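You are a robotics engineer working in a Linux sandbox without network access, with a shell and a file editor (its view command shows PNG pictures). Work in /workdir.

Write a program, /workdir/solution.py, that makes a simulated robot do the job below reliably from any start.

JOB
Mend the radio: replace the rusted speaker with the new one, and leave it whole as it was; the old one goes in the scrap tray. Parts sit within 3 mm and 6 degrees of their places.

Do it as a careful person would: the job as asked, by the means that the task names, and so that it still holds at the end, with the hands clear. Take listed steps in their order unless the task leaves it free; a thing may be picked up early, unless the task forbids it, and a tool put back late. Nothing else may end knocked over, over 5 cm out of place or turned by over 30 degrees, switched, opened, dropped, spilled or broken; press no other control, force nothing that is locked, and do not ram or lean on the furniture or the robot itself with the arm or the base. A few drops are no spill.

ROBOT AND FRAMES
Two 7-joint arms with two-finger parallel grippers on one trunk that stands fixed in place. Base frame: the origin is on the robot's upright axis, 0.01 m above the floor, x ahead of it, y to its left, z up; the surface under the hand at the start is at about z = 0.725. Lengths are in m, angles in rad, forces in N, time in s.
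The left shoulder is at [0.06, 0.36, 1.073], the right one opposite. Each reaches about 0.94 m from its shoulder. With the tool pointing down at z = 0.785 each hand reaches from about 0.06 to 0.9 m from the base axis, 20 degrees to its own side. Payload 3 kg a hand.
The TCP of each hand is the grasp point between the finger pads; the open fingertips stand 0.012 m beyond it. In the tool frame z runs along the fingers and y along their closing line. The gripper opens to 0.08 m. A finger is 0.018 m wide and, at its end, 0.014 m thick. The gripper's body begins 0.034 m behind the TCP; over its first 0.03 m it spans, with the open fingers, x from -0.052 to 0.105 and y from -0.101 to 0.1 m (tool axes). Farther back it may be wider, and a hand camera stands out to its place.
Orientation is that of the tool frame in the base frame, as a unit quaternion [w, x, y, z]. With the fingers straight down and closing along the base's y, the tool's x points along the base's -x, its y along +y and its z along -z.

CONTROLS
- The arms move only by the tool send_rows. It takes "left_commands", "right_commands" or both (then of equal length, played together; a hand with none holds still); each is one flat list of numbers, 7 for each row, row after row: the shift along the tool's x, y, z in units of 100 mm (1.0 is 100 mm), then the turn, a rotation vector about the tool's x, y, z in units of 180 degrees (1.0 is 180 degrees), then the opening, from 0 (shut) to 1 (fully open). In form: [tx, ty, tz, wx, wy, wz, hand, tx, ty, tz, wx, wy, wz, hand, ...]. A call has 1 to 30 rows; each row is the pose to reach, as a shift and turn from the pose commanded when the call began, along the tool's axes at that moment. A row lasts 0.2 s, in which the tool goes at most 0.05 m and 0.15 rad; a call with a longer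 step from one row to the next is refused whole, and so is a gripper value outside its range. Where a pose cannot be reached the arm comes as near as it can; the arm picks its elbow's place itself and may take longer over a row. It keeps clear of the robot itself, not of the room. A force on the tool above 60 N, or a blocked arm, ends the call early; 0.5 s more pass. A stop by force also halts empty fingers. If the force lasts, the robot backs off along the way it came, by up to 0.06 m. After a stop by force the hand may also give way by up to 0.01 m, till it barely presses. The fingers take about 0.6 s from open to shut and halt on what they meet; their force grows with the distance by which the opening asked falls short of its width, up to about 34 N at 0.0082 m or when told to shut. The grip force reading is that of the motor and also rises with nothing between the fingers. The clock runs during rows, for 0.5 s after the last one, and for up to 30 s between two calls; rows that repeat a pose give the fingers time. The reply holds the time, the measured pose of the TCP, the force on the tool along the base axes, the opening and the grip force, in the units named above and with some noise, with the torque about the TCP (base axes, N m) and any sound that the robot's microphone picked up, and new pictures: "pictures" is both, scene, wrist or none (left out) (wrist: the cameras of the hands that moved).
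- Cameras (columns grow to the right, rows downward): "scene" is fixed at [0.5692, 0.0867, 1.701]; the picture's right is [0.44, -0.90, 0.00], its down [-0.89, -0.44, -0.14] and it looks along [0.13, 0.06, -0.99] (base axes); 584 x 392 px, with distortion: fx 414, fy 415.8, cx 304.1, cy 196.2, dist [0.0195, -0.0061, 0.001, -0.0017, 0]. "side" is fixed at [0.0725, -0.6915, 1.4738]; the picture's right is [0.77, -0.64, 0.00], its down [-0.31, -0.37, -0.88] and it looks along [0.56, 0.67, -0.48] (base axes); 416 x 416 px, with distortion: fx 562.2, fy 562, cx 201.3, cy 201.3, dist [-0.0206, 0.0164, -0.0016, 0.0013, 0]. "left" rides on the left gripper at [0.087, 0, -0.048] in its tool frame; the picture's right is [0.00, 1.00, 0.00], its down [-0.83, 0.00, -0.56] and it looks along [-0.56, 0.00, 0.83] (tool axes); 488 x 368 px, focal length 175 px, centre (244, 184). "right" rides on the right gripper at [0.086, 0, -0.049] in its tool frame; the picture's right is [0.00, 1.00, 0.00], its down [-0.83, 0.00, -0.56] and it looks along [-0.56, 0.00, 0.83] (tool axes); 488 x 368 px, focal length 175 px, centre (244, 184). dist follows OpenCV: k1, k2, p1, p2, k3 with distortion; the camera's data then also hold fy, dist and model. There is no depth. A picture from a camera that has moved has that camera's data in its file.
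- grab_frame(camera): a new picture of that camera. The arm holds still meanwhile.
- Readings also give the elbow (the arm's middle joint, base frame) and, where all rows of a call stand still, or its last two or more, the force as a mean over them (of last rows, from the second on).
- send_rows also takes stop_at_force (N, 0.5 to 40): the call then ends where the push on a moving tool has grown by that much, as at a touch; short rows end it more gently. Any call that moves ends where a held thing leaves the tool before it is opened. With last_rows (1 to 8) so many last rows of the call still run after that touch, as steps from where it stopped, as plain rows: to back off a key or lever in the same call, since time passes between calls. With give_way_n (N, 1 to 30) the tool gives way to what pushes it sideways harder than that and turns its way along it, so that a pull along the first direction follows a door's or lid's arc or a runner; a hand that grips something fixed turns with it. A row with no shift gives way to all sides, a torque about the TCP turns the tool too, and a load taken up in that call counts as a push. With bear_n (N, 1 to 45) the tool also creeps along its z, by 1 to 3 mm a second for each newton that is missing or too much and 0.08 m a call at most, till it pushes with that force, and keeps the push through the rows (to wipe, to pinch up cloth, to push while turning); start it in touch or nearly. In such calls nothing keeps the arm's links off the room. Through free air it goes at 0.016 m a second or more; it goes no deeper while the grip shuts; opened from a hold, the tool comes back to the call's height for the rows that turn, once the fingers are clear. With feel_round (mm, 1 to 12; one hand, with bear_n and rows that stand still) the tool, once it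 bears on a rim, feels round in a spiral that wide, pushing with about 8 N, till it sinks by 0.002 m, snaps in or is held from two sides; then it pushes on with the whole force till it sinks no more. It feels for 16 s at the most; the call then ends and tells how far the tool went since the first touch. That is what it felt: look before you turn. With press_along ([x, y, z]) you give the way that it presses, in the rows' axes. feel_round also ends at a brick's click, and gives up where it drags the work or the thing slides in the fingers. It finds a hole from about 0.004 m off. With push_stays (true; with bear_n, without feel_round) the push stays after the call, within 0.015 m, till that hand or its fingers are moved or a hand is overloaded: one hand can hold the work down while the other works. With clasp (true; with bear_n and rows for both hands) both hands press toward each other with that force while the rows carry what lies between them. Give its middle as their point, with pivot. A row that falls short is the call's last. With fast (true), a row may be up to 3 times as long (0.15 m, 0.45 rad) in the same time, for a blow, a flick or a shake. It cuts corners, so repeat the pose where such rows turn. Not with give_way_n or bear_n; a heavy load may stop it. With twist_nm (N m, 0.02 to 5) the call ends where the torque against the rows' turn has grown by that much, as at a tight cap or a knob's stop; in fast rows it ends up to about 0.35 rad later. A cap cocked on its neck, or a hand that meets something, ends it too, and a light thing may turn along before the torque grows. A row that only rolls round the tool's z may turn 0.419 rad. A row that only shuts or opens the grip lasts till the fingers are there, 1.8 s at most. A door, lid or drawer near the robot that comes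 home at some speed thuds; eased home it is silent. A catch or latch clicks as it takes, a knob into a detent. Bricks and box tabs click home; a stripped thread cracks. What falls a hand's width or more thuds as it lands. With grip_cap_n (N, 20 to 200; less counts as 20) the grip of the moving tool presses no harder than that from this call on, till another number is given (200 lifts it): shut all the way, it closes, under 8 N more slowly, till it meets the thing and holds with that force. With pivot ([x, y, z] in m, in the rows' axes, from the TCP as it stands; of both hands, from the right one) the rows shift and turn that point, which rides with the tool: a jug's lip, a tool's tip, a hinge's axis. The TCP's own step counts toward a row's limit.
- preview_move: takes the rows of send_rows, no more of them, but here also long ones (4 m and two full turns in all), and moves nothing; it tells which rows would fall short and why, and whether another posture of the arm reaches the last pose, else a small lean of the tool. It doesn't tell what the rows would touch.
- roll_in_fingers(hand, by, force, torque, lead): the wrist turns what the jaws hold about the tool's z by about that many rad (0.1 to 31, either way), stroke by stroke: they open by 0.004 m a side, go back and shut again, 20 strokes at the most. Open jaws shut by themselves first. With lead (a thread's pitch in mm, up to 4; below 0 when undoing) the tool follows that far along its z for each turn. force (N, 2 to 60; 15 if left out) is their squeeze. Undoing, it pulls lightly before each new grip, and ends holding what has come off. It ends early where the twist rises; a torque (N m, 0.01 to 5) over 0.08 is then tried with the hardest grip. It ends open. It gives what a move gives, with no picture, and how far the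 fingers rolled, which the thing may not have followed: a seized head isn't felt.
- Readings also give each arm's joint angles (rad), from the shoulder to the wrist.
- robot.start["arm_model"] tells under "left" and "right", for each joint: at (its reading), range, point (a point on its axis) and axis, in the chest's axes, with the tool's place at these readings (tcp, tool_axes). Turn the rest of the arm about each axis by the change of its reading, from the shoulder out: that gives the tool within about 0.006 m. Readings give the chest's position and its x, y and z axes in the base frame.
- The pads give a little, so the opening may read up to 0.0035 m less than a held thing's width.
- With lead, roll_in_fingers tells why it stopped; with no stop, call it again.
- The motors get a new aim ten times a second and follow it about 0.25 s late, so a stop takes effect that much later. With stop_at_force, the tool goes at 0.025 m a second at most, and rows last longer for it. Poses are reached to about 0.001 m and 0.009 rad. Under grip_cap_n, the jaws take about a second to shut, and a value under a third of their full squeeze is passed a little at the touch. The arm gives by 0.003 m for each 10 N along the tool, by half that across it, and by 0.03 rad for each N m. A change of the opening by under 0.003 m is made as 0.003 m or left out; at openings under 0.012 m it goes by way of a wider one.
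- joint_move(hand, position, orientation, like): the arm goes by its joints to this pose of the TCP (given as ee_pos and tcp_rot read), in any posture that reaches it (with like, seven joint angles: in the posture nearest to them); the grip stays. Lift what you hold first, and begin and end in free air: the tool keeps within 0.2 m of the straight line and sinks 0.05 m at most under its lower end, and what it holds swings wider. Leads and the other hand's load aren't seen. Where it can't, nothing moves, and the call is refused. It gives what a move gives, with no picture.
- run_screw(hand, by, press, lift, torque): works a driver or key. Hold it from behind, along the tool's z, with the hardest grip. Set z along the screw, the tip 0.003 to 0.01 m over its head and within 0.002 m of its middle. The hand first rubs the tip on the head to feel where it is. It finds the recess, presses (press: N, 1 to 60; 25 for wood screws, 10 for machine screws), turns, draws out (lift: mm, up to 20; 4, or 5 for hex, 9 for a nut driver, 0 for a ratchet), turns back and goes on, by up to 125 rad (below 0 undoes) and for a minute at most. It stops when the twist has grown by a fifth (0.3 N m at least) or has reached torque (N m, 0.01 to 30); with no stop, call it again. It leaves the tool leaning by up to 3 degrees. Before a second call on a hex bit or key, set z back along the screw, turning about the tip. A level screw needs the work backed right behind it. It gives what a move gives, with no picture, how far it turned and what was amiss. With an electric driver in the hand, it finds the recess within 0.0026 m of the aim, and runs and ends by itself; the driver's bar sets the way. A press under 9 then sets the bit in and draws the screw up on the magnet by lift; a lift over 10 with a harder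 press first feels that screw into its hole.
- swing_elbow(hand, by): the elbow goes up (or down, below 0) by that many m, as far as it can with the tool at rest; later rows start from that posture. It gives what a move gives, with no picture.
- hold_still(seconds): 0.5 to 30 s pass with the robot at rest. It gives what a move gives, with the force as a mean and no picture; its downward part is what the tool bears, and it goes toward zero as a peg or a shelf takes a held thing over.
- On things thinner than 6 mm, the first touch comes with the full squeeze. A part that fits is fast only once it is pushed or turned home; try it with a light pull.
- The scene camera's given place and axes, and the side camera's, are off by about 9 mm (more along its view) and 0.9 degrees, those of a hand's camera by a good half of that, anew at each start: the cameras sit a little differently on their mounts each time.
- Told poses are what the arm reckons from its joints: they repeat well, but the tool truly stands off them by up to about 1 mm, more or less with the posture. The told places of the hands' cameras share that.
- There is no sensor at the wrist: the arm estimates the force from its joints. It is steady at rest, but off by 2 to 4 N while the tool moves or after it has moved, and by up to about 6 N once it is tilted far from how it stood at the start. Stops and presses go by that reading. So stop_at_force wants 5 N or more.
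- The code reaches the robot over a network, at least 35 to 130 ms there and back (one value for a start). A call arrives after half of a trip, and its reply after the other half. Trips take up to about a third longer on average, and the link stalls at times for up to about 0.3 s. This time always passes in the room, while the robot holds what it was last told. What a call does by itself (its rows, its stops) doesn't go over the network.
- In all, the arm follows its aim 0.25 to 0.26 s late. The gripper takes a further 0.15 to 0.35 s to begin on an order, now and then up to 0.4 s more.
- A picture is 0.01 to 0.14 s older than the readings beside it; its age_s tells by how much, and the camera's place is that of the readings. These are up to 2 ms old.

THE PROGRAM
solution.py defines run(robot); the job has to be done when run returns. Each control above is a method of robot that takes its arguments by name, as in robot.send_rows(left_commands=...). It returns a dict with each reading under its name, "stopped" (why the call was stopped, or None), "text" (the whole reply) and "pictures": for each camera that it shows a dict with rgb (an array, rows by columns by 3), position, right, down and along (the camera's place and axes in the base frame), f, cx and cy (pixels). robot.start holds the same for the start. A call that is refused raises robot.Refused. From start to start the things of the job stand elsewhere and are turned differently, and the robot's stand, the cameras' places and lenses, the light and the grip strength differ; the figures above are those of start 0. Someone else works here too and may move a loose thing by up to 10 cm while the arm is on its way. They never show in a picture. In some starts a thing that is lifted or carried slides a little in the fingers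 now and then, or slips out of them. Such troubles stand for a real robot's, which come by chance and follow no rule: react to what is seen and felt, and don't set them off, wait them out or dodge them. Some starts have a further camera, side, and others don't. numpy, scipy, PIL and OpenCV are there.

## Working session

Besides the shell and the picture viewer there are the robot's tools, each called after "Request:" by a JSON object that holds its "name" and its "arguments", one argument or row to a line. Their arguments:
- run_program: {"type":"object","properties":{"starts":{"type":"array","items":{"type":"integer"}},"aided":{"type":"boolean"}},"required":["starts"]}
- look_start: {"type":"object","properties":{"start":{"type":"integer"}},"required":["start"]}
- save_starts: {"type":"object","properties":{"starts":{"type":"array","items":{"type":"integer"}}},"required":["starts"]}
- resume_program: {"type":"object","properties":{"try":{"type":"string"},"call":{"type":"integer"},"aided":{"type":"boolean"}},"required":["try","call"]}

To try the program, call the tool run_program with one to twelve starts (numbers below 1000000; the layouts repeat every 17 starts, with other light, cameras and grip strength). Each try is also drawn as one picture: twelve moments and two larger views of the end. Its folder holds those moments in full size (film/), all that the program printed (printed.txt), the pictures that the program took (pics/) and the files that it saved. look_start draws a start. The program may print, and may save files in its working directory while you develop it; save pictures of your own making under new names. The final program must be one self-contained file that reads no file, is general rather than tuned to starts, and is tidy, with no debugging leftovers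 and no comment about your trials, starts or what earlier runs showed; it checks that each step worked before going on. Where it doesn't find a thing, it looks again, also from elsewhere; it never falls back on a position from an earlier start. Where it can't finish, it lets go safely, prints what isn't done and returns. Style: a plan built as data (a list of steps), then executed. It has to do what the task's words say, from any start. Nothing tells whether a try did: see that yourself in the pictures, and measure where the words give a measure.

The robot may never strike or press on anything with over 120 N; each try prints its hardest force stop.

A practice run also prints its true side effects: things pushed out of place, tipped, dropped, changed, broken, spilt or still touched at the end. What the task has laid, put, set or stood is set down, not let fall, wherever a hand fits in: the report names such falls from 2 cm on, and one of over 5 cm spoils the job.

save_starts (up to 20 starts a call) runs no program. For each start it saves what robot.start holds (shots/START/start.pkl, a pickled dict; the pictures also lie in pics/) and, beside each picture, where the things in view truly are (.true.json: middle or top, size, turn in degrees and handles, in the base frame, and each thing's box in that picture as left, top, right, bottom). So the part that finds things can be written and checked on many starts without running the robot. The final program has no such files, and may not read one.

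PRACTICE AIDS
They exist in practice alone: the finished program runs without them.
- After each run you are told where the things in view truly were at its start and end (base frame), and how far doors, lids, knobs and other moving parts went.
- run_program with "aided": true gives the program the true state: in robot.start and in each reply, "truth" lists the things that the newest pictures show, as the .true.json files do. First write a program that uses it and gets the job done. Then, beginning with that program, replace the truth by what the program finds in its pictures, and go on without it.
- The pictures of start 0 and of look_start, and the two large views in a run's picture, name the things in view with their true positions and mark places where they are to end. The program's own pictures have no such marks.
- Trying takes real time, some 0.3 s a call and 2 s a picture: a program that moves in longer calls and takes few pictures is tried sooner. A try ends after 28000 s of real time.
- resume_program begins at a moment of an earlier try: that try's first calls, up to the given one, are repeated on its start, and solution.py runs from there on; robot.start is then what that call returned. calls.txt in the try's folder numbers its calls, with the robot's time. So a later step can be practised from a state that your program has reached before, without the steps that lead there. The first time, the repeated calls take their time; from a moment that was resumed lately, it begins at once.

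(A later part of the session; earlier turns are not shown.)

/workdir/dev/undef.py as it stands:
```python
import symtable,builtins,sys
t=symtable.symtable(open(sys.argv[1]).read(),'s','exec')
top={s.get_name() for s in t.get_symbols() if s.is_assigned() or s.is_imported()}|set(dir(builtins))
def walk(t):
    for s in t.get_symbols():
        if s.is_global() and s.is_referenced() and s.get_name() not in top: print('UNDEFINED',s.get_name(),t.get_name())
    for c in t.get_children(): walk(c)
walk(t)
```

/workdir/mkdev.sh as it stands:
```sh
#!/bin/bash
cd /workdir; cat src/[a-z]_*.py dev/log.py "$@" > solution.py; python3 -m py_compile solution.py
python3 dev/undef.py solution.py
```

View /workdir/tmp/a.png

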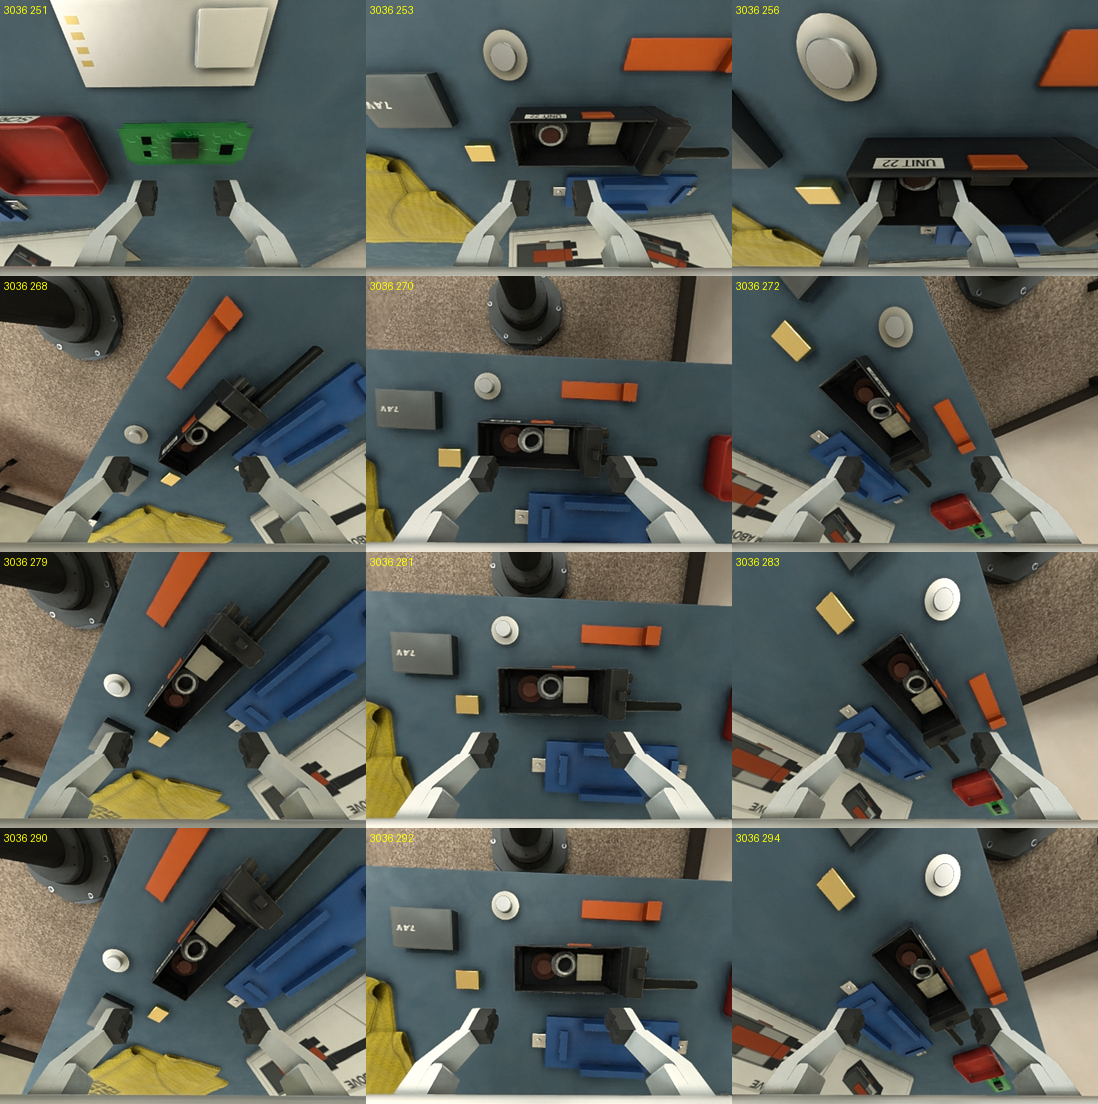

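```bash
cd /workdir && cat src/b_shapes.py
```

```text
# The radio's frame: x across it, y toward the antenna, z up from under the middle of its cavity.
# These are its proportions; its size is measured.
HOUSING = Shape(
    box(30.5, 70.5, (0.5, 3), 'black'),
    box((-31.6, -30), (-71.4, 73), (0, 38.4), 'black', 1.2),
    box((30, 31.6), (-71.4, 73), (0, 38.4), 'black', 1.2),
    box(31.6, (-71.4, -70), (0, 38.4), 'black', 1.2),
    box(31.7, (69.7, 91.3), (0, 51.8), 'black', 3),
    box(5.8, (76.7, 84.6), (51.8, 59), 'black', 0.6),
    box((12.5, 24.7), (103, 178), (20.6, 32.8), 'black', 6),
    box((-27, -13), (84, 111), (19.7, 33.7), 'black', 7),
    box((-8.5, 4), (85, 110), (20.5, 33), 'black', 6),
    box((-34.4, -31), (-0.1, 30), (24.6, 34.3), 'orange', 0.7),
    box(19.9, (18.3, 56), (6.4, 8.4), 'silver'),
    box((-31.7, -31.6), (-56.8, -15.5), (23.7, 33.2), 'silver'))
FITTINGS = Shape(  # inside the housing; they hardly show, but fingers would meet them
    box(22, (-53.3, -9.3), (3, 8), 'black'),
    *[box(30, y, (3, 17), 'black') for y in ((-70, -63.5), (63.5, 70))],
    *[box(x, y, (3, 31.8), 'black') for x in ((-30, -23.6), (23.6, 30)) for y in ((-70, -62), (62, 70))])
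CLIP = Shape(
    box(13.05, (-55.7, 35.5), (0, 2.8), 'orange', 0.5),
    box(13.1, (35.5, 55.7), (0, 11.8), 'orange', 1),
    box(6.6, (40.8, 50.2), (-0.05, 0.05), 'any'))
BATTERY = Shape(
    box(28.6, 43.75, (1.7, 15.5), 'grey'),
    box(26.9, 42.05, (0, 17.2), 'grey'),
    box(3.8, (-33.5, -8.5), (17.1, 17.25), 'silver'))
CHASSIS = Shape(
    box(29.15, 68.8, (0, 3), 'silver', 0.4),
    box(14, (20.2, 57.2), (1, 20), 'silver', 1.5))
CAN = Shape(
    box(14.2, 17.2, (9.4, 11.3), 'brass', 0.9),
    *[box(x, 17.2, (0, 9.5), 'brass', 0.9) for x in ((-14.2, -11.3), (11.3, 14.2))],
    *[box(14.2, y, (0, 9.5), 'brass', 0.9) for y in ((-17.2, -14.4), (14.4, 17.2))],
    box(11.35, 14.45, (-0.05, 0.05), 'any'))
BOARD = Shape(
    box(28.4, 61, (0, 2), 'green'),
    box(22.4, 68.2, (0, 2), 'green'),
    box(11.15, 14.3, (1, 10.7), 'black', 0.8),
    box((-12.3, -2.5), (-45.3, -35.7), (1.9, 2.05), 'black'),
    box((6.3, 14.5), (-46.3, -38.7), (1.9, 2.05), 'black'),
    box((-1.7, 12.7), (39.3, 53.2), (1.9, 2.05), 'black'))
RING = Shape(
    drum(20.4, (0, 1.8), 'silver', 0.3),
    drum(15.05, (1.8, 9.6), 'silver', 0.3),
    drum(11.7, (-0.05, 9.65), 'any'))
COLLAR = Shape(drum(15.05, (9.5, 9.6), 'silver', 0.3))  # the ring's upper edge
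NEW_SPEAKER, OLD_SPEAKER = (Shape(drum(20.3, (0, 4), colour), drum(11, (4, 12.5), colour))
                            for colour in ('silver', 'rust'))
HOLDER = Shape(
    box(45.1, 107.3, (-8, 0), 'blue', 1),
    box((-44.5, -32.9), 50.4, (0, 13.9), 'blue', 1),
    box((32.9, 44.5), 50.4, (0, 13.9), 'blue', 1),
    box(25.3, (-84.5, -72.4), (0, 6.1), 'blue', 1),
    box(25.3, (92.4, 104.8), (0, 6.1), 'blue', 1),
    box(12.5, 130, (-7.9, -5), 'any'))

# One finger in the tool's frame, y counted from its pad: what it hides, and its sharp edges.
FINGER = Shape(
    box(10, (-1, 15.5), (-8, 10), 'hand'),
    box(10, (7, 22), (-15, -5), 'hand'),
    box(10, (10, 28), (-23, -14), 'hand'),
    box(12, (6, 32), (-40, -22), 'hand'))
PALM = Shape(box(18, 100, (-70, -35), 'hand'))
FINGER_EDGES = [
    ((9, 9.1, -5), (9, 9.1, 7.5)), ((9, 14, -5), (9, 14, 7.5)), ((9, 1, 9), (9, 13, 9)),
    ((-9, 1, -5.9), (-9, 7, -5.9)), ((-7, 8.4, -5.9), (7, 8.4, -5.9)),
    ((9, 16.4, -8), (9, 25.1, -21)), ((-9, 8.6, -8), (-9, 15.35, -21))]
FINGER_WHITE = [(11.5, -3), (11.5, 0), (11.5, 3), (11.5, 6), (15, -10), (18, -14), (20, -17)]
CAMERA_PLACE, CAMERA_ELEVATION = np.array([87, 0, -48]), 56

TABLE_HEIGHT = 733  # a first guess
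FARTHEST = 950  # no hand gets at what lies farther ahead
TRAY_FLOOR, TRAY_RIM, HOLDER_FLOOR = 4, 22, 8
LEDGE_DISTANCE = 32.2  # from the speaker's middle
LOOKOUTS = np.array([(740, 600), (750, 420), (750, 240), (740, 60), (700, -120)])


def tray_shape(a, b):
    walls = [(a, (b - 4, b)), (a, (-b, 4 - b)), ((a - 4, a), b), ((-a, 4 - a), b)]
    return Shape(box(a, b, (0, TRAY_FLOOR), 'red'), *[box(x, y, (0, TRAY_RIM), 'red') for x, y in walls])


# y: where along the thing; floor: the height on it that the fingertips stay above; yaw: the tool's.
Grip = namedtuple('Grip', 'y floor width yaw lean', defaults=(0,))
# A snap fit is pulled by one hand's grip while the other's fingers, so far apart, hold the radio down.
# Pull and push are slanted, so that the table's friction helps against tipping and, in the battery's case,
# so that the part springs past the holding fingers.
Snap = namedtuple('Snap', 'puller pull down pull_slant down_slant', defaults=(0.18, 0.18))
# home: y and z in the radio; entry: how far above that its guides begin;
# grips: the first is the one to fit it with; base: the loose part under it; hugs: it fits round that.
Part = namedtuple('Part', 'shape home entry grips snap base hugs', defaults=(None, None, False))

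# To either side of the talk button; the first is nearer to where the radio balances.
RADIO_GRIPS = [Grip(-12.5, 22, 64, -90, 6), Grip(42, 23, 64, -90)]
PARTS = {
    'clip': Part(CLIP, (35.3, 52), 7, [Grip(45.6, 3, 20.2, 0), Grip(45.6, 2, 26.2, -90)],
                 Snap('left', Grip(46, 1, 26.2, -90, 40), Grip(50, 38.4, 57, 90, 26))),
    'battery': Part(BATTERY, (-24.6, 34.7), 17, [Grip(0, 5, 58, -90)],
                    Snap('right', Grip(34, 4.7, 58, 90, 41), Grip(36, 51.8, 0, -90, 40), 0.7, -0.15)),
    'chassis': Part(CHASSIS, (0, 31.8), 7, [Grip(30.5, 7.2, 28, -90), Grip(38.7, 5, 37, 0)],
                    Snap('left', Grip(49, 7, 28, -90, 36), Grip(16.5, 38.4, 57, 90, 36)), base='can'),
    'can': Part(CAN, (0, 19), 9, [Grip(0, 2.5, 34.2, 0), Grip(0, 1, 28.2, -90)], base='board', hugs=True),
    'board': Part(BOARD, (0, 17), 22, [Grip(0, 3, 28.2, 0), Grip(0, 3, 22.3, -90)], base='ring'),
    'ring': Part(RING, (-31.3, 7), 9, [Grip(0, 1.8, 30, 0)], base='new speaker', hugs=True),
    'old speaker': Part(OLD_SPEAKER, (-31.3, 3), 5, [Grip(0, 4, 21.7, 0)]),
    'new speaker': Part(NEW_SPEAKER, (-31.3, 3), 5, [Grip(0, 4, 21.7, 0)]),
}
SNAP_FITS = ['chassis', 'battery', 'clip']  # from the inside out
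```

```bash
cd /workdir && cat dev/log.py dev/restore.py; cat src/d_arm.py
```

```text
# ================= development instrumentation =================
import pickle as _pk, time as _tm, traceback as _tb, builtins as _bi, sys as _sys, resource as _rs
Arm.push=property(lambda a:a.force[2])
np.set_printoptions(precision=2,suppress=True,linewidth=200)
_S=dict(job=None,n=0,calls=0,truth={},t=0,depth=0,short=[])
_LOG=open('log.txt','w')
def _p(*a): _bi.print('%4d %s'%(_S['calls'],' '*_S['depth']),*a,file=_LOG,flush=True)
def print(*a): _p('!!',*a); isinstance(_sys.exc_info()[1],(ValueError,IndexError)) and _bi.print(_tb.format_exc()[-900:]); _bi.print('[%d]'%_S['calls'],*[str(x)[:150] for x in a])
def _f(p): s=steps_of(p); return '(%.1f %.1f %.1f y%.1f t%.1f)'%(*s[:3],yaw_of(p),min(tilt_of(p),180-tilt_of(p)))
_TN={'radio':'radio housing','clip':'belt clip','battery':'flat battery pack','chassis':'radio chassis','can':'shield can','board':'circuit board','ring':'retainer','old speaker':'d speaker','new speaker':'new speaker','tray':'scrap tray'}
def _true(thing,pose=None):
    t=[v for k,v in _S['truth'].items() if k.endswith(_TN.get(thing.name,'?'))]
    if not t: return ''
    t=t[0]; pose=thing.pose if pose is None else pose; sh=HOUSING if thing.name=='radio' else thing.shape
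    c=carry(pose,((sh.low+sh.high)/2*thing.scale)[None])[0]
    return 'TRUE d%s yaw%+.1f tilt %s'%((c-np.array(t['centre'])*1000).round(1),0 if sh.round else wrap(yaw_of(pose)-t.get('yaw',0)-90,180),t.get('tilt'))
class _Robot:
    def __init__(s,r): s.r=r; s.start=r.start; s.Refused=r.Refused
    def __getattr__(s,k):
        def f(**kw):
            rep=getattr(s.r,k)(**kw); _S['calls']+=1
            if k=='grab_frame':
                _S['pic']=rep['pictures'][kw['camera']]; tr=rep.get('truth') or []
                _S['truth']={t['name']:t for t in (tr.get('things') if isinstance(tr,dict) else tr) if 'centre' in t}
            else:
                _S['t']=rep.get('time',_S['t'])
                ex=[l for l in rep['text'].split('\n') if not l.startswith(('time','left_','right_','chest','left joints','right joints','stops so far')) and 'as much as was asked;' not in l]
                if ex: _p('   text:',ex)
            return rep
        return f
def _wrap(cls,name,after=None,before=None):
    f=getattr(cls,name)
    def g(self,*a,**k):
        ctx=before(self,*a,**k) if before else None
        _S['depth']+=1
        try: r=f(self,*a,**k)
        finally: _S['depth']-=1
        if after: after(self,r,ctx,*a,**k)
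        return r
    g.__name__=name; setattr(cls,name,g)
def _state(job):
    key=lambda c:None if c is None else getattr(c,'side',None) or c.name
    return dict(table=job.table,bare=np.packbits(job.bare),snapped=list(job.snapped),places=dict(job.places),
      things={n:dict(solids=[tuple(s) for s in t.shape.solids],offset=t.offset,pose=t.pose,scale=t.scale,carrier=key(t.carrier),lost=t.lost,extra=dict(askew=t.askew,fallen=t.fallen)) for n,t in job.things.items()},
      arms={a.side:dict(pose=a.pose,aim=a.aim,width=a.width,opening=a.opening,load=a.load,lens=a.lens and dict(vars(a.lens))) for a in (job.left,job.right)})
def _look(job,view,ctx,arm):
    _S['n']+=1; view.n=_S['n']; pic={k:v for k,v in _S['pic'].items()}
    pic['rgb']=cv2.imencode('.png',pic['rgb'])[1]
    _pk.dump(dict(pic=pic,side=arm.side,truth=_S['truth'],state=_state(job),call=_S['calls']),open('v%03d.pkl'%view.n,'wb'))
_wrap(Bench,'look',_look)
_refine=refine
def refine(*a,**k):
    r=_refine(*a,**k); _S.setdefault('m',[]).append(r); return r
def _q(): m=_S.pop('m',[]); return ' '.join('e%.2f c%.2f'%(r.edges,r.colours) for r in m[-2:])
def _b(job,thing,*a,**k): _S['m']=[]; return thing.pose
def _single(p0):
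    m=_S.get('m'); return steps_of(inv(p0)@m[0].pose)[[0,1,2,5]] if m else ''
_wrap(Bench,'track',lambda job,r,p0,thing,view,*a,**k:_p('track v%d'%view.n,thing.name,r,_f(thing.pose),'single',_single(p0),'joint',steps_of(inv(p0)@thing.pose)[[0,1,5]],_q(),_true(thing)),_b)
def _bh(job,arm,view): _S['m']=[]; _S['v']=view.n; return job.held_by(arm).offset
_wrap(Bench,'track_held',lambda job,r,o,arm,view:_p('held v%d'%view.n,job.held_by(arm).name,'wide',steps_of(inv(view.tool)@_S['m'][1].pose@inv(o))[[0,2,4]],'SLID' if job.held_by(arm).askew else '','used',steps_of(job.held_by(arm).offset@inv(o)),_q(),_true(job.held_by(arm))),_bh)
_wrap(Bench,'find',lambda job,r,c,thing,*a:_p('found',thing.name,_f(thing.pose),_true(thing)),_b)
_wrap(Search,'polish',lambda s,r,c,*a:_S['lies'].append(r))
def _lie(s,r,c,near):
    L=sorted(_S['lies'],key=lambda l:-l.credit)
    if not L: return _p('lie v%d'%_S['n'],s.thing.name,'no places')
    b=L[0]; alt=next((o for o in L if o.pose[:3,2]@b.pose[:3,2]<0.9 or norm(o.pose[:3,3]-b.pose[:3,3])>6),Lie(0,0,0,np.eye(4)))
    _p('lie v%d'%_S['n'],s.thing.name,r is not None,'c%.2f e%.2f g%.2f tilt %.0f'%(*b[:3],tilt_of(b.pose)),'at',(inv(s.bench.radio.pose)@b.pose@s.thing.middle)[:3,3].round(),'alt c%.2f t%.0f'%(alt[0],tilt_of(alt.pose)),_true(s.thing,b.pose))
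_wrap(Search,'best_lie',_lie,lambda *a:_S.update(lies=[]))
_wrap(Job,'rests_well',lambda job,r,c,thing:_p('rests',thing.name,r,bool(thing.carrier)))
_wrap(Job,'close_on',lambda job,r,c,arm,thing,p,**k:_p('pinched w%.1f'%arm.width,steps_of(inv(p.tool)@arm.pose)[:3]),lambda job,arm,thing,p,**k:_p('PINCH',arm.side,thing.name,'cost %.0f'%p.cost,_f(p.tool),'w%.1f o%.1f d%.1f'%p[2:]))
_wrap(Arm,'unwind',lambda arm,r,c:c!=list(arm.joints) and print('UNWIND',arm.side,c[:3],arm.joints[:3]),lambda arm:list(arm.joints))
_wrap(Job,'drag_free',before=lambda job,thing:print('DRAG',thing.name))
_wrap(Job,'hand_over',before=lambda job,thing:print('HANDOVER',thing.name))
_wrap(Job,'set_down',before=lambda job,thing,place,lie:tilt_of(lie)>1 and _p('LAID tilt %.0f'%tilt_of(lie),_f(place@lie@inv(thing.offset))))
_wrap(Bench,'find_radio',lambda job,r,c,views:_p('find_radio v%d'%_S['n'],_f(r.pose),r.scale,'best %.2f'%max(m.edges+m.colours for m in _S['m']),_true(r)))
_wrap(Job,'choose_places',lambda job,r,c:_p('PLACES',*[k+_f(p) for k,p in job.places.items()]))
_wrap(Bench,'find_tray',lambda job,r,c,views:_p('find_tray',_f(job.tray.pose),job.tray.shape.high,_true(job.tray)))
_wrap(Bench,'measure_lens',lambda job,r,c,arm,pic:_p('lens',arm.side,steps_of(arm.lens.error),arm.lens.white))
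_wrap(Bench,'measure_radio',lambda job,r,c,*a:_p('radio',_f(job.radio.pose),'s %.4f'%job.radio.scale,'lens',steps_of(job.left.lens.error),_true(job.radio)))
_wrap(Arm,'settle',lambda arm,r,c,goal,*a,**k:_p('settle',arm.side,_S['calls']-c,steps_of(inv(arm.pose)@goal),'aim',steps_of(inv(arm.pose)@arm.aim),'spare %.0f'%arm.spare_reach(goal)),lambda *a,**k:_S['calls'])
_wrap(Job,'grasp',lambda job,r,c,arm,thing,grip,*a,**k:_p('grasp',thing.name,arm.side,tuple(grip),'dw %.1f'%(arm.width-grip.width*thing.scale),'off',steps_of(inv(arm.pose)@tool_for(thing,grip))[:3]))
_wrap(Job,'let_go',before=lambda job,arm,pose,*a,**k:_p('let_go',job.held_by(arm).name,_f(pose),'held at',steps_of(inv(pose)@job.held_by(arm).pose),'push %.1f'%arm.push))
_wrap(Job,'lower_into',lambda job,r,c,thing,place,*a,**k:(_p if r else print)('lower_into',thing.name,r,'touch at',steps_of(inv(place)@_S['touch']@thing.offset)))
_MV=open('moves.txt','w')
def _sent(arm,r,c,poses,touch):
    o=arm.note.__self__.other(arm)
    _S.update(touch=arm.pose) if touch else _S.update(least=min(_S.get('least',0),arm.push))
    _bi.print(_S['calls'],arm.side,next(n for n in (_sys._getframe(k).f_code.co_name for k in range(5,9)) if n not in ('move','<genexpr>')),len(poses),touch,r,'aim',_f(arm.aim),'pose',_f(arm.pose),'F %.0f %.0f %.1f w %.1f'%(*arm.force,arm.width),*(['| %s F %.0f %.0f %.0f'%(_f(o.pose),*o.force)] if norm(o.force)>9 else []),'j %.1f %.1f %.1f'%tuple(arm.joints[:3]),file=_MV,flush=True)
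_wrap(Arm,'send',_sent)
_wrap(Job,'still_there',lambda job,r,c,thing,view:(_p if r else print)('still v%d'%view.n,thing.name,r,_q(),_true(thing)),_b)
_wrap(Job,'touch_down',lambda job,r,c,arm,goal,*a,**k:_p('touch_down',arm.side,'dz %.1f'%(arm.pose[2,3]-goal[2,3]+1)))
_wrap(Job,'bear_down',lambda job,r,c,arm,f,*a:f==54 and _p('bear_down',arm.side,'%.1f'%arm.push,job.snapped))
_wrap(Bench,'measure_table',lambda job,r,c:_p('TABLE %.1f'%job.table,_f(job.left.pose),[t['foot_top_z'][0] for k,t in _S['truth'].items() if k=='new speaker']))
_wrap(Job,'pull_off',lambda job,r,c,thing:_p('POP',thing.name,'%.1f'%_S['least']),lambda *a:_S.update(least=0))
PLAN=[(getattr(Job,s[0].__name__),*s[1:]) for s in PLAN]
_attempt=attempt
def attempt(job,step,*a,**k):
    _pk.dump(_state(job),open('s%03d.pkl'%_S['calls'],'wb'))
    return _attempt(job,step,*a,**k)
_run=run
def run(robot):
    _S['t0']=_tm.time()
    try: _run(_Robot(robot))
    except Exception: _p(_tb.format_exc()); _bi.print(_tb.format_exc()[-700:])
    _bi.print('calls',_S['calls'],'pics',_S['n'],'sim %.0f real %.0f'%(_S['t'],_tm.time()-_S['t0']))
def _restore(job,s):
    job.table=s['table']; job.bare=np.unpackbits(s['bare'])[:job.bare.size].reshape(job.bare.shape)>0
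    job.snapped=list(s['snapped']); job.places=dict(s['places'])
    for side,a in s['arms'].items():
        arm=getattr(job,side); arm.pose,arm.aim,arm.width,arm.opening=a['pose'],a['aim'],a['width'],a['opening']
        arm.load=a.get('load')
        if a['lens']: arm.lens=Lens(a['lens']['mount']); vars(arm.lens).update(a['lens'])
    job.things={n:Thing(Shape(*[Solid(*x) for x in t['solids']]),t['offset'],t['scale'],n) for n,t in s['things'].items()}
    for n,t in s['things'].items():
        c=t['carrier']; job.things[n].carrier=c and (job.things[c] if c in job.things else getattr(job,c)); job.things[n].lost=t['lost']
        vars(job.things[n]).update(t.get('extra',{}))
    job.radio=job.things.get('radio'); job.tray=job.things.get('tray')
    for n,t in job.things.items():
        if n in PARTS: t.shape=PARTS[n].shape
        if n=='holder': t.shape=HOLDER
        if n=='radio': t.shape=job.assembly(job.snapped)
    return job
# ---------------------------------------------------------------- arms

PLAIN_POSTURE = [0, 0.2, 0, 2.2, 0, 0.8, 0]


class Trouble(Exception):
    """Something did not go as planned; the step may be tried again."""


class Overload(Trouble):
    """The robot stopped because the force on a hand passed its limit."""


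FAULTS = Trouble, ValueError, IndexError  # the last two come of pictures that make no sense


def fingertip_depth(lean):
    """How far below the TCP the fingers end."""
    return 12 * np.cos(np.radians(lean)) + 9 * abs(np.sin(np.radians(lean)))


def hand_points(opening):
    """Points on the underside of a hand, in the tool's frame."""
    points = [(x, side * (opening / 2 + y), np.interp(y, (14, 14.1, 25, 32), (12, -5, -21, -34)))
              for x in np.linspace(-9, 9, 5) for side in (1, -1) for y in np.arange(0.5, 30, 3.3)]
    points += [(x, y, np.interp(x, (-50, -36, 45, 105), (-43, -34, -34, -55)))
               for x in range(-50, 110, 14) for y in range(-98, 99, 14) if abs(x) < 40 or abs(y) < 45]
    return np.array(points)


class Arm:
    def __init__(self, robot, side, note):
        self.robot, self.side, self.note = robot, side, note
        self.sign = 1 if side == 'left' else -1
        self.shoulder = 1000 * np.array(robot.start['chest position']) + [60, 360 * self.sign, 0]
        self.load = None  # the width of what it holds
        self.read(robot.start)
        self.aim, self.opening = self.pose, self.width
        self.lens = None

    def read(self, reply):
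        w, x, y, z = reply[self.side + '_tcp_rot']
        turn = Rotation.from_quat([x, y, z, w]).as_rotvec(degrees=True)
        self.pose = motion([*1000 * np.array(reply[self.side + '_ee_pos']), *turn])
        self.force = np.array(reply[self.side + '_wrist_force'])
        self.width = 1000 * reply[self.side + '_grip_width']
        self.joints = reply[self.side + '_joint angles']
        if 'is now the measured one' in (reply.get('stopped') or ''):
            self.aim = self.pose

    def spare_reach(self, tool):
        """How much farther the wrist could stretch with the tool at this pose."""
        axis = tool[..., :3, 2]
        to_shoulder = self.shoulder - (tool[..., :3, 3] - 207 * axis)
        return 719 - np.hypot(norm(np.cross(to_shoulder, axis), axis=-1) - 88, (to_shoulder * axis).sum(-1))

    def overturn(self, yaw):
        """By how much a yaw of the tool is beyond the wrist's range, which is wider outward than inward."""
        off = wrap(yaw + 35 * self.sign)
        return off - np.clip(off, -110, 110)

    def within_reach(self, tool):
        """This pose, drawn toward the shoulder as far as is needed."""
        while self.spare_reach(tool) < 25:
            tool = at(*10 * unit(self.shoulder[:2] - tool[:2, 3])) @ tool
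        return tool

    def hand(self, tool):
        fingers = [Thing(FINGER, tool @ at(yaw=turn) @ at(y=self.width / 2)) for turn in (0, 180)]
        return [*fingers, Thing(PALM, tool)]

    def move(self, *waypoints, opening=None, step=45, touch=None, rest=0):
        """Goes through the waypoints; tells whether a touch of that force ended the move."""
        if opening is not None:
            self.opening, self.load = min(opening, 80), None
        poses = []
        for first, last in zip((self.aim, *waypoints), waypoints):
            distance, angle = apart(first, last)
            count = int(max(distance / step, angle / 8)) + 1
            poses += [between(first, last, row / count) for row in range(1, count + 1)]
        poses += poses[-1:] * rest
        return any(self.send(poses[row:row + 30], touch) for row in range(0, len(poses), 30))

    def send(self, poses, touch):
        rows = [[*steps_of(inv(self.aim) @ pose) / [100, 100, 100, 180, 180, 180],
                 np.clip(self.opening / 80, 0, 1)] for pose in poses]
        options = {self.side + '_commands': np.ravel(rows).tolist()}
        if touch:
            options['stop_at_force'] = touch
        reply = self.robot.send_rows(**options)
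        self.note(reply)
        stop = reply['stopped'] or ''
        own, parted = f'{self.side} hand' in stop, re.search(r'row (\d+).*left the tool', stop)
        if self.load and (own and parted or abs(self.width - self.load) > min(6, 0.8 * self.load)):
            own, stop = True, f'the load slipped in the {self.side} hand'
        elif parted:  # from something that only brushed the fingers
            return self.move(*poses[min(int(parted[1]), len(poses)) - 1:], touch=touch)
        if not stop and 'out of reach' not in reply['text']:
            self.aim = between(poses[-1], self.pose, 0.3 * (norm(self.force) < 8))  # keeps drift out
            return False
        if touch and 'as much as was asked' in stop:
            way, gone = ((pose - self.aim)[:3, 3] for pose in (poses[-1], self.pose))
            self.aim = between(self.aim, poses[-1], gone @ way / max(way @ way, 1))
            return True
        self.aim, self.load = self.pose, None if own else self.load
        if 'passed its limit' in stop:
            raise Overload(stop)
        raise Trouble(stop or f'the {self.side} hand fell short of its aim')

    def rise(self, height, **options):
        return self.move(raised(self.aim, height), **options)

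    def advance(self, distance, **options):
        return self.move(self.aim @ at(z=distance), **options)

    def strain(self, push, slant):
        """With the fingers in touch: one step toward a push downward, or a pull if below zero.

        The slant is the share of the fingers' lean that the force takes on.
        """
        wanted = push * np.append(-slant * self.pose[:2, 2], 1)
        give = np.clip((self.force - wanted) * (0.15, 0.15, 0.35), -5, 5)
        self.move(at(*give) @ self.aim, step=1.5 if push > 0 else 8)

    def open_to(self, opening):
        self.move(self.aim, opening=opening, rest=1)

    def shut_on(self, width, leeway):
        """Shuts the fingers; tells whether they hold something of about that width, else opens them again."""
        opening = self.opening
        self.open_to(0)
        if max(width - 4, 0.4) < self.width < width + leeway:
            self.load = self.width
        else:
            self.open_to(opening)
        return self.load is not None

    def feels_empty(self):
        """Shuts the fingers and, if they meet nothing, opens them again."""
        opening = self.opening
        self.open_to(0)
        if self.width > 1:
            return False
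        self.open_to(opening)
        return True

    def settle(self, goal, tolerance):
        """Trims away what the joints' friction has left between the tool and its goal."""
        for _ in range(8):
            if norm(steps_of(inv(self.pose) @ goal) * [1, 1, 0.2, 0.3, 0.3, 1]) < tolerance:
                break
            self.move(goal)

    def unwind(self):
        """In free air: leaves a posture in which the shoulder is wound far round."""
        if abs(self.joints[0]) + abs(self.joints[2]) > 1.5:
            x, y, z, w = Rotation.from_matrix(self.pose[:3, :3]).as_quat().tolist()
            self.read(self.robot.joint_move(hand=self.side, position=(self.pose[:3, 3] / 1000).tolist(),
                                            orientation=[w, x, y, z], like=PLAIN_POSTURE))
            self.aim = self.pose
```

```bash
cd /workdir && cat src/e_bench.py
```

```text
# ---------------------------------------------------------------- the bench as seen

HEADROOM = 12  # what is carried stays this far above what it passes over


def widen(heights, cells):
    return cv2.dilate(heights, np.ones((2 * cells + 1,) * 2))


class Bench:
    """What lies where, and the ways of finding that out."""

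    CELL = 4
    AREA = np.stack(np.meshgrid(np.arange(300, 1100, CELL), np.arange(-600, 1000, CELL),
                                indexing='ij'), -1)

    def __init__(self, robot):
        self.robot = robot
        self.left, self.right = Arm(robot, 'left', self.note), Arm(robot, 'right', self.note)
        self.table = TABLE_HEIGHT
        self.bare = np.zeros(self.AREA.shape[:2], bool)
        self.things = {}
        self.places = {}  # kept free for these things
        self.misses = Counter()  # by what was tried and with which thing
        self.random = np.random.default_rng(0)
        self.snapped = SNAP_FITS
        self.radio = self.tray = None

    # -- the model

    def home(self, name):
        """The pose of a part in the radio's frame."""
        return at(0, *np.multiply(PARTS[name].home, self.radio.scale))

    def seat(self, name):
        """Where a thing belongs; a part that fits over another is shifted with that."""
        if name == 'radio':
            return self.things['holder'].pose
        part, shift = PARTS[name], (0, 0)
        if part.hugs and self.things[part.base].carrier is self.radio:
            shift = np.clip((self.things[part.base].offset - self.home(part.base))[:2, 3], -1.3, 1.3)
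        return self.radio.pose @ at(*shift) @ self.home(name)

    def assembly(self, names):
        """The shape of the housing with these parts in it."""
        solids = list(HOUSING.solids)
        for name in names:
            shift = [0, *PARTS[name].home]
            solids += [solid._replace(low=solid.low + shift, high=solid.high + shift)
                       for solid in PARTS[name].shape.solids]
        return Shape(*solids)

    def count_snaps(self, change):
        self.snapped = SNAP_FITS[:max(len(self.snapped) + change, 0)]
        self.radio.shape = self.assembly(self.snapped)

    def note(self, reply):
        """Takes in the readings and the sounds: a snap fit snaps as it shuts and pops as it opens."""
        self.left.read(reply)
        self.right.read(reply)
        for sound in re.findall('snap|pop', ''.join(re.findall('heard.*', reply['text']))):
            self.count_snaps(1 if sound == 'snap' else -1)

    def whole(self, thing):
        """A thing as it looks with the loose parts that lie in it."""
        if thing is not self.radio or 'chassis' in self.snapped:
            return thing
        names = [name for name in PARTS if self.things[name].carrier is thing]
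        return Thing(self.assembly(names), thing.pose, thing.scale, thing.name)

    def others(self, *left_out):
        return [thing for thing in self.things.values()
                if thing not in left_out and thing.name not in self.snapped]

    def standing(self, *left_out):
        """The things on the table, without those left out and whatever rides on them or an arm."""
        away = [*left_out, self.held_by(self.left), self.held_by(self.right)]
        return [thing for thing in self.others(*away) if not (thing.carrier and thing.carrier in away)]

    def other(self, arm):
        return self.right if arm is self.left else self.left

    def held_by(self, arm):
        return next((thing for thing in self.things.values() if thing.carrier is arm), None)

    def lose(self, thing, why):
        """Gives up on where a loose thing was thought to be."""
        thing.lost = True
        raise Trouble(why)

    def cells(self, points):
        index = np.round((points[..., :2] - self.AREA[0, 0]) / self.CELL).astype(int)
        return tuple(np.moveaxis(np.clip(index, 0, np.array(self.bare.shape) - 1), -1, 0))

    def plane(self, height=0):
        return np.dstack([self.AREA, np.full(self.bare.shape, self.table + height)])

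    def relief(self, things):
        """A map of how high these things stand above the table."""
        heights = np.zeros(self.bare.shape, np.float32)
        blocks = [carry(thing.frame, corners_of(solid)) for thing in things
                  for solid in thing.shape.solids]
        for corners in sorted(blocks, key=lambda corners: corners[:, 2].max()):
            hull = cv2.convexHull(np.int32(np.transpose(self.cells(corners)[::-1])))
            cv2.fillConvexPoly(heights, hull, corners[:, 2].max() - self.table)
        return heights

    def blobs(self, mask, smallest):
        """The connected areas of a map that cover so many square millimetres, largest first."""
        _, labels, stats, _ = cv2.connectedComponentsWithStats(np.uint8(mask))
        areas = stats[:, cv2.CC_STAT_AREA] * self.CELL ** 2
        return [self.AREA[labels == k] for k in np.argsort(-areas) if k and areas[k] >= smallest]

    def table_top(self):
        hull = cv2.convexHull(np.int32(np.transpose(self.cells(self.blobs(self.bare, 0)[0])[::-1])))
        return cv2.fillConvexPoly(np.zeros(self.bare.shape, np.uint8), hull, 1)

    def room(self, free):
        """A map of how far it is to the nearest place that isn't free."""
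        return self.CELL * cv2.distanceTransform(np.uint8(free), cv2.DIST_L2, 5)

    def obstacles(self, *left_out):
        """A map of heights that also counts the places kept free, and takes unknown things as steep."""
        kept = [self.things[name].moved_to(pose) for name, pose in self.places.items()
                if self.things[name] not in left_out]
        known = widen(self.relief(self.standing()), 3) > 0
        unknown = ~self.bare & ~known & (self.table_top().cumsum(0) > 2)
        guess = 1.5 * self.room(unknown) + 10 * unknown
        return np.maximum(self.relief(self.standing(*left_out) + kept), np.float32(guess))

    # -- getting about

    def clearing(self, tools, points, heights):
        """For each tool pose: the height at which these points on the tool pass over a map of heights."""
        swept = carry(tools, points)
        lack = widen(heights, 4)[self.cells(swept)] + self.table + HEADROOM - swept[..., 2]
        return tools[..., 2, 3] + lack.max(-1)

    def low_way(self, arm, straight):
        """The way for a load: bent round high things and the table's edge, and close over the rest."""
        held = self.held_by(arm)
        load = carry(inv(arm.pose), held.points)
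        bulges = lattice((150, 30), (150, 30), None, None, None, None)[:, None] - np.eye(4)
        ways = straight + np.sin(np.linspace(0, np.pi, len(straight)))[:, None, None] * bulges
        points, obstacles = np.concatenate([hand_points(arm.width), load]), self.obstacles(held)
        least = np.array([self.clearing(way, points, obstacles) for way in ways])
        least[:, [0, -1]] = np.maximum(least[:, [0, -1]], straight[[0, -1], 2, 3])
        strides = norm(np.gradient(ways[..., :2, 3], axis=1), axis=2)
        gone = strides.cumsum(1)
        ways[..., 2, 3] = (least[:, None] - np.abs(gone[:, None] - gone[..., None])).max(2)
        brink = np.clip(50 - self.room(self.table_top()), 0, 40)[self.cells(carry(ways, load))].max(2)
        risk = ways[..., 2, 3] - self.table - 15 + 3 * brink + 50 * np.maximum(10 - arm.spare_reach(ways), 0)
        return ways[(strides * risk).sum(1).argmin()]

    def travel(self, arm, goal, opening=None):
        """Takes a hand to a pose, over whatever stands between."""
        if abs(arm.joints[0]) > 1.9 or arm.joints[1] > 1.55:
            self.stand_by(arm)
        if abs(yaw_of(goal) - yaw_of(arm.aim)) > 170:
            self.travel(arm, arm.within_reach(at(*arm.aim[:2, 3], self.table + 110) @ pointing_down()))
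        distance, angle = apart(arm.aim, goal)
        shares = np.linspace(0, 1, int(max(distance / 18, angle / 7)) + 2)
        straight = np.array([between(arm.aim, goal, share) for share in shares])
        if self.held_by(arm):
            arm.move(*self.low_way(arm, straight), goal, step=30, rest=1)
        else:
            points = hand_points(max(arm.width, opening or 0))
            cruise = self.clearing(straight, points, self.relief(self.standing())).max() + 10
            up, over = (raised(pose, max(cruise - pose[2, 3], 0)) for pose in (arm.aim, goal))
            arm.move(up, over, goal, opening=opening, rest=1)
        if apart(arm.pose, goal)[0] > 4:
            arm.aim = arm.pose
            arm.move(goal, rest=1)

    def stand_by(self, arm):
        goal = at(620, 480 * arm.sign, self.table + 220) @ pointing_down(-45 * arm.sign)
        if apart(arm.aim, goal)[0] > 20:
            arm.move(raised(arm.aim, max(0, self.table + 140 - arm.aim[2, 3])), goal)
            with suppress(self.robot.Refused):
                arm.unwind()

    def look(self, arm):
        picture = self.robot.grab_frame(camera=arm.side)['pictures'][arm.side]
        if not arm.lens:
            self.measure_lens(arm, picture)
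        view = View(picture, arm.lens)
        other = self.other(arm)
        view.hands = arm.hand(view.tool) + other.hand(other.pose)
        view.width = arm.width
        self.bare |= view.colour_at('table', self.plane()) == 1
        return view

    def look_at(self, arm, target, distance, yaw=0, elevation=88):
        """A picture from that far off the target, looking toward yaw and down by the elevation.

        Where the arm doesn't reach that far, it looks less steeply.
        """
        for down in range(elevation, 49, -2):
            tool = pointing_down(yaw, CAMERA_ELEVATION - down)
            eye = target - (at(yaw=yaw) @ motion([0, 0, 0, 0, down, 0]))[:3, 0] * distance
            goal = at(*eye - tool[:3, :3] @ CAMERA_PLACE) @ tool
            if arm.spare_reach(goal) > 25:
                break
        self.stand_by(self.other(arm))
        self.travel(arm, arm.within_reach(goal), None if self.held_by(arm) else 80)
        return self.look(arm)

    # -- calibration

    def measure_lens(self, arm, picture):
        """Finds from the fingers in its picture how a camera sits, and what it shows as white."""
        lens = Lens(inv(arm.pose) @ told_pose(picture))
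        view, edges = View(picture, lens), finger_outline(arm.width)
        frames = lattice((15, 1), (15, 1), (27, 1.5), None, None, None) @ inv(lens.mount)
        frame = frames[in_batches(lambda some: view.edge_score(some, edges), frames).argmax()]
        steps, (share,) = fit([(view, edges)], lambda steps: [motion(steps) @ frame],
                              (3, 3, 3, 0, 0.5, 0.5))
        if share < 0.6:
            raise Trouble(f'the {arm.side} fingers do not show in their camera')
        lens.error = inv(motion(steps) @ frame @ lens.mount)
        spots = [(9, side * (arm.width / 2 + y), z) for side in (1, -1) for y, z in FINGER_WHITE]
        columns, rows = np.round(view.project(carry(view.tool, np.array(spots)))).astype(int).T
        lens.white = np.median(picture['rgb'][rows, columns], 0)
        arm.lens = lens

    def measure_table(self):
        """Finds the table's height by touching a bare place of it."""
        arm = self.left
        handy = LOOKOUTS.mean(0) - (80, 0)
        merit = np.minimum(self.room(self.bare), 80) - 0.1 * norm(self.AREA - handy, axis=2)
        x, y = self.AREA.reshape(-1, 2)[merit.argmax()]
        above = at(x, y, self.table + 45) @ pointing_down()
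        arm.move(raised(above, 150), raised(above, 50), opening=0)
        if arm.move(above, step=5, touch=9) or not arm.rise(-60, step=4, touch=7):
            raise Trouble('the table is not where it seemed')
        self.table = arm.pose[2, 3] - fingertip_depth(0)
        arm.rise(150)

    def measure_radio(self, directions):
        """Fits the radio's pose and size, and the left camera's seat, to views from all round."""
        radio, lens, views = self.radio, self.left.lens, []
        for yaw, elevation in directions:
            middle = (radio.pose @ at(0, 10, 40))[:3, 3]
            view = self.look_at(self.left, middle, 150, yaw_of(radio.pose) + yaw, elevation)
            views.append(view)
        poses = radio.pose @ lattice((9, 1), (9, 1), None, None, None, (3, 1.5))
        trials = [Thing(radio.shape, radio.pose, radio.scale * k) for k in (0.94, 0.97, 1, 1.03, 1.06)]
        merit = [sum(scores(view, trial, view.hands, poses) for view in views) for trial in trials]
        size, place = np.unravel_index(np.argmax(merit), np.shape(merit))
        radio.scale = trials[size].scale
        radio.put(poses[place])

        def to_cameras(steps):
            error = lens.error @ motion(steps[:6])
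            frame = radio.pose @ motion(steps[6:12]) @ np.diag([radio.scale + steps[12]] * 3 + [1])
            return ([inv(view.told @ error) @ frame for view in views]
                    + [inv(lens.mount @ error)] * len(views))

        for _ in range(2):
            holder = self.things.get('holder') or Thing(HOLDER, radio.pose, radio.scale)
            radio.sightings = [(view, outline(radio, view.eye, [holder, *view.hands])) for view in views]
            fingers = [(view, finger_outline(view.width)) for view in views]
            steps, shares = fit(radio.sightings + fingers, to_cameras,
                                (2, 2, 2, 0.7, 0.7, 0.7, 3, 3, 0, 0, 0, 2, 0.03))
            lens.error = lens.error @ motion(steps[:6])
            radio.put(radio.pose @ motion(steps[6:12]))
            radio.scale += steps[12]
        if np.mean(shares[:len(views)]) < 0.45:
            raise Trouble('the radio does not look as it should')
        return views

    # -- finding things

    def spot(self, thing, view, poses):
        """The best match of a thing in a picture among widely spread poses, or None."""
        others = [other for other in self.others(thing) if other.carrier is not thing] + view.hands
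        thing, found = self.whole(thing), []
        above = thing.moved_to(np.eye(4))
        spots = patches(above, np.array([0, 0, 1e4]))
        frames = inv(view.camera) @ poses @ above.frame
        merit = in_batches(lambda some: view.colour_score(some, spots), frames)
        near = lattice((8, 1.6), (8, 1.6), None, None, None, None if thing.shape.round else (8, 2))
        while len(found) < 6 and merit.max(initial=0) > 0.35:
            pose = poses[merit.argmax()]
            found.append(match(view, thing.moved_to(pose), others, pose, near, (3, 3, 1, 0, 0, 3)))
            alike = (norm(poses[:, :3, 3] - pose[:3, 3], axis=1) < 20) & (poses[:, :3, 1] @ pose[:3, 1] > 0.9)
            merit[alike] = 0
        return max((one for one in found if quality(one) > 1.38), key=quality, default=None)

    def likely_poses(self, view, colour, height, yaws, floor=0):
        """Upright poses wherever that colour shows at that height over the table."""
        shows = view.colour_at(colour, self.plane(height)) * self.table_top() == 1
        shows &= norm(self.AREA - view.eye[:2], axis=2) < 1.3 * (view.eye[2] - self.table)
        steps = [(x, y, self.table + floor, 0, 0, yaw)
                 for x, y in self.AREA[::2, ::2][shows[::2, ::2]] for yaw in yaws]
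        return motion(steps) if steps else np.zeros((0, 4, 4))

    def find_radio(self, views):
        """Looks closely wherever the clip's orange shows beside the holder's blue."""
        merit = 1
        for colour, height in (('blue', 8), ('orange', 62)):
            shows = sum(view.colour_at(colour, self.plane(height)) == 1 for view in views)
            merit = merit * cv2.GaussianBlur(np.float32(shows), (0, 0), 10)
        for yaw in (0, -40, 0):
            x, y = self.AREA.reshape(-1, 2)[merit.argmax()]
            view = self.look_at(self.left, np.array([x, y, self.table + 40]), 210, yaw, 68)
            poses = self.likely_poses(view, 'orange', 62, range(0, 360, 10), HOLDER_FLOOR) @ at(y=-35)
            trials = [Thing(self.assembly(self.snapped), np.eye(4), size, 'radio')
                      for size in np.arange(0.86, 1.15, 0.04)]
            found = [(one, trial) for trial in trials for one in [self.spot(trial, view, poses)] if one]
            if found:
                one, trial = max(found, key=lambda pair: quality(pair[0]))
                return trial.moved_to(level(one.pose, self.table + HOLDER_FLOOR))
            if yaw:
                merit[norm(self.AREA - (x, y), axis=2) < 100] = 0
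        raise Trouble('the radio is not to be seen')

    def find_tray(self, views):
        """Notes where the tray is, by the first picture that shows it whole."""
        for view in views:
            red = np.uint8(view.colour_at('red', self.plane()) * view.colour_at('red', self.plane(TRAY_RIM)))
            for blob in self.blobs(cv2.morphologyEx(red, cv2.MORPH_CLOSE, np.ones((3, 3))), 4000):
                (x, y), sides, yaw = cv2.minAreaRect(np.float32(blob))
                if min(sides) > 65 and max(sides) < 150:
                    shape = tray_shape(*np.divide(sides, 2) + 3)
                    self.things['tray'] = self.tray = Thing(shape, at(x, y, self.table, yaw), name='tray')
                    return
        raise Trouble('the scrap tray is not to be seen')

    def lookouts(self, near=None):
        """Views from above: first of a place, then of the table round it."""
        places = LOOKOUTS if near is None else [near, *sorted(LOOKOUTS, key=lambda place: norm(place - near))]
        for x, y in places:
            yield self.look_at(self.left, np.array([x, y, self.table]), 260, elevation=74)

    def check_tray(self, view):
        spots = patches(self.tray, view.eye, self.others(self.tray) + view.hands)
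        shifts = lattice((40, 5), (40, 5), None, None, None, None)
        merit = view.colour_score(inv(view.camera) @ shifts @ self.tray.frame, spots)
        if merit.max() < 0.3 or norm(shifts[merit.argmax(), :2, 3]) > 19:
            self.lose(self.tray, 'the scrap tray is not where it was')

    def search_places(self, thing, overviews):
        """Where to look for a thing: where it was last, then what stands out in views from above."""
        if not overviews:
            yield (thing.pose @ thing.middle)[:3, 3]
        yield from Search(self, thing, overviews or list(self.lookouts())).places(LOOKOUTS.mean(0), 600)

    def find(self, thing, overviews=()):
        """Finds how a thing lies, wherever and whichever way up, from three sides."""
        for place in self.search_places(thing, overviews):
            for _ in range(2):
                place = np.array([*place[:2], self.table + 20])
                views = [self.look_at(self.left, place, 180, yaw, elevation)
                         for yaw, elevation in ((-55, 62), (0, 86), (55, 62))]
                if not (self.radio.lost or self.radio.carrier) and norm(self.radio.pose[:3, 3] - place) < 160:
                    self.track(self.radio, views[1])
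                pose = Search(self, thing, views).best_lie(place)
                if pose is None or all(mistaken(view, thing.moved_to(pose), self.others(thing) + view.hands)
                                       for view in views):
                    break
                before, place = place, (pose @ thing.middle)[:3, 3]
                if norm((place - before)[:2]) < 60:
                    turned = thing.shape.symmetric and pose[:3, 1] @ thing.pose[:3, 1] < 0
                    thing.put(pose @ at(yaw=180 * turned))
                    return thing.touch()
        raise Trouble(f'the {thing.name} is not to be seen')

    def track(self, thing, view, leeway=12):
        """Updates the pose of a resting thing from a picture; tells whether it was there."""
        others = self.others(thing) + view.hands
        turn = None if thing.shape.round else (leeway / 2, 1.5)
        spread = (3, 3, 0.15, 0, 0, 0 if thing.shape.round else 3)
        found = match(view, thing, others, thing.pose,
                      lattice((leeway, 1.5), (leeway, 1.5), None, None, None, turn), spread, 3)
        if quality(found) < 1.6 and not thing.carrier:
            poses = thing.pose @ lattice((112, 8), (112, 8), None, None, None, turn and (30, 10))
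            free = self.relief(self.standing(thing))[self.cells(poses[:, :3, 3])] == 0
            moved = self.spot(thing, view, poses[free])
            if moved and quality(moved) > quality(found) + 0.1:
                found, thing.sightings = moved, []
        if thing.sightings:
            unmoved = refine(view, thing, others, thing.pose, spread, thing.sightings)
            if believable(unmoved) and unmoved.edges > found.edges - 0.2:
                found = unmoved
            else:
                thing.sightings = []
        # In the black housing, rust shows by its colour but hardly by its edges.
        rusty = thing.shape is OLD_SPEAKER and thing.carrier and found.colours > 0.35
        if not (rusty or believable(found)) or mistaken(view, thing.moved_to(found.pose), others):
            return False
        found = refine(view, thing.moved_to(found.pose), others, found.pose, spread, thing.sightings)
        thing.sightings = [found.sighting, *thing.sightings[:2]]
        thing.put(raised(found.pose, thing.pose[2, 3] - found.pose[2, 3]), thing.carrier)
        return True

    def track_held(self, arm, view):
        """Updates how a thing lies in the fingers from a picture, and notes whether it slid askew.

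        The more often it has been gripped anew for that, the clearer the sign has to be.
        """
        thing = self.held_by(arm)
        seen, others = thing.moved_to(view.tool @ thing.offset), self.standing() + view.hands
        found = refine(view, seen, others, view.tool, (0.4, 0.4, 0.2, 0.1, 0.15, 0))
        slid = match(view, seen, others, view.tool,
                     lattice((12, 1.2), None, (12, 1.2), None, (20, 2), None), (1, 0.3, 1, 0.2, 2, 0))
        doubt = 0.15 + 0.07 * self.misses['hold', thing.name]
        if slid.edges > found.edges + doubt and max(apart(slid.pose, seen.pose)) > 1.5:
            along, _, deeper, _, pitch, _ = steps_of(inv(view.tool) @ slid.pose @ inv(thing.offset))
            found, thing.askew = slid, np.any(np.abs([along, deeper, pitch]) > (7, 1.5, 1.5))
        elif found.edges < 0.45 - doubt:  # nothing fits; what slides, slides down
            found, thing.askew = found._replace(pose=raised(found.pose, -8)), True
        self.misses['hold', thing.name] += thing.askew
        thing.offset = inv(view.tool) @ found.pose
```

```bash
cd /workdir && ./mkdev.sh
```

```text
(no output)
```

Request:
{"name": "run_program", "arguments": {
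  "starts": [3036],
  "aided": true
}}

```text
start 3036: the program ran to its end; ended at 693 s after 429 calls; force stops 0; side effects: none; picture: runs/102_start3036/film.png
truly, at the start (base frame, m): new speaker middle [0.637, 0.04, 0.731], turned -89.0 degrees; radio chassis middle [0.79, 0.221, 0.772], turned -93.0 degrees; flat battery pack middle [0.789, 0.198, 0.774], turned -93.0 degrees; belt clip middle [0.792, 0.254, 0.788], turned -93.0 degrees; scrap tray top [0.701, 0.445, 0.729], turned -93.0 degrees; scrap tray middle [0.701, 0.445, 0.737], turned -93.0 degrees; radio housing middle [0.791, 0.271, 0.761], turned -93.0 degrees; log book middle [0.592, -0.26, 0.735], turned -89.0 degrees
truly, at the end (base frame, m): new speaker middle [0.788, 0.193, 0.742], turned -94.0 degrees; radio chassis middle [0.79, 0.221, 0.772], turned -93.0 degrees; flat battery pack middle [0.789, 0.198, 0.774], turned -93.0 degrees; belt clip middle [0.792, 0.254, 0.788], turned -93.0 degrees; scrap tray top [0.701, 0.445, 0.729], turned -93.0 degrees; scrap tray middle [0.701, 0.445, 0.737], turned -93.0 degrees; yellow t-shirt middle [0.775, -0.398, 0.73], its own corners (two of the hem, then the upper outer ends) [[0.999, -0.13, 0.727], [0.975, -0.627, 0.727], [0.633, -0.759, 0.728], [0.936, -0.108, 0.728]], the middle of its top edge [0.904, -0.492, 0.731], 61% lying open; log book middle [0.592, -0.26, 0.735], turned -89.0 degrees; radio housing middle [0.791, 0.271, 0.761], turned -93.0 degrees; torch middle [0.773, -0.749, 0.774], turned -93.0 degrees; earpiece case middle [0.853, -0.743, 0.737], turned -93.0 degrees
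[429] The radio is mended.
calls 429 pics 78 sim 693 real 535
```

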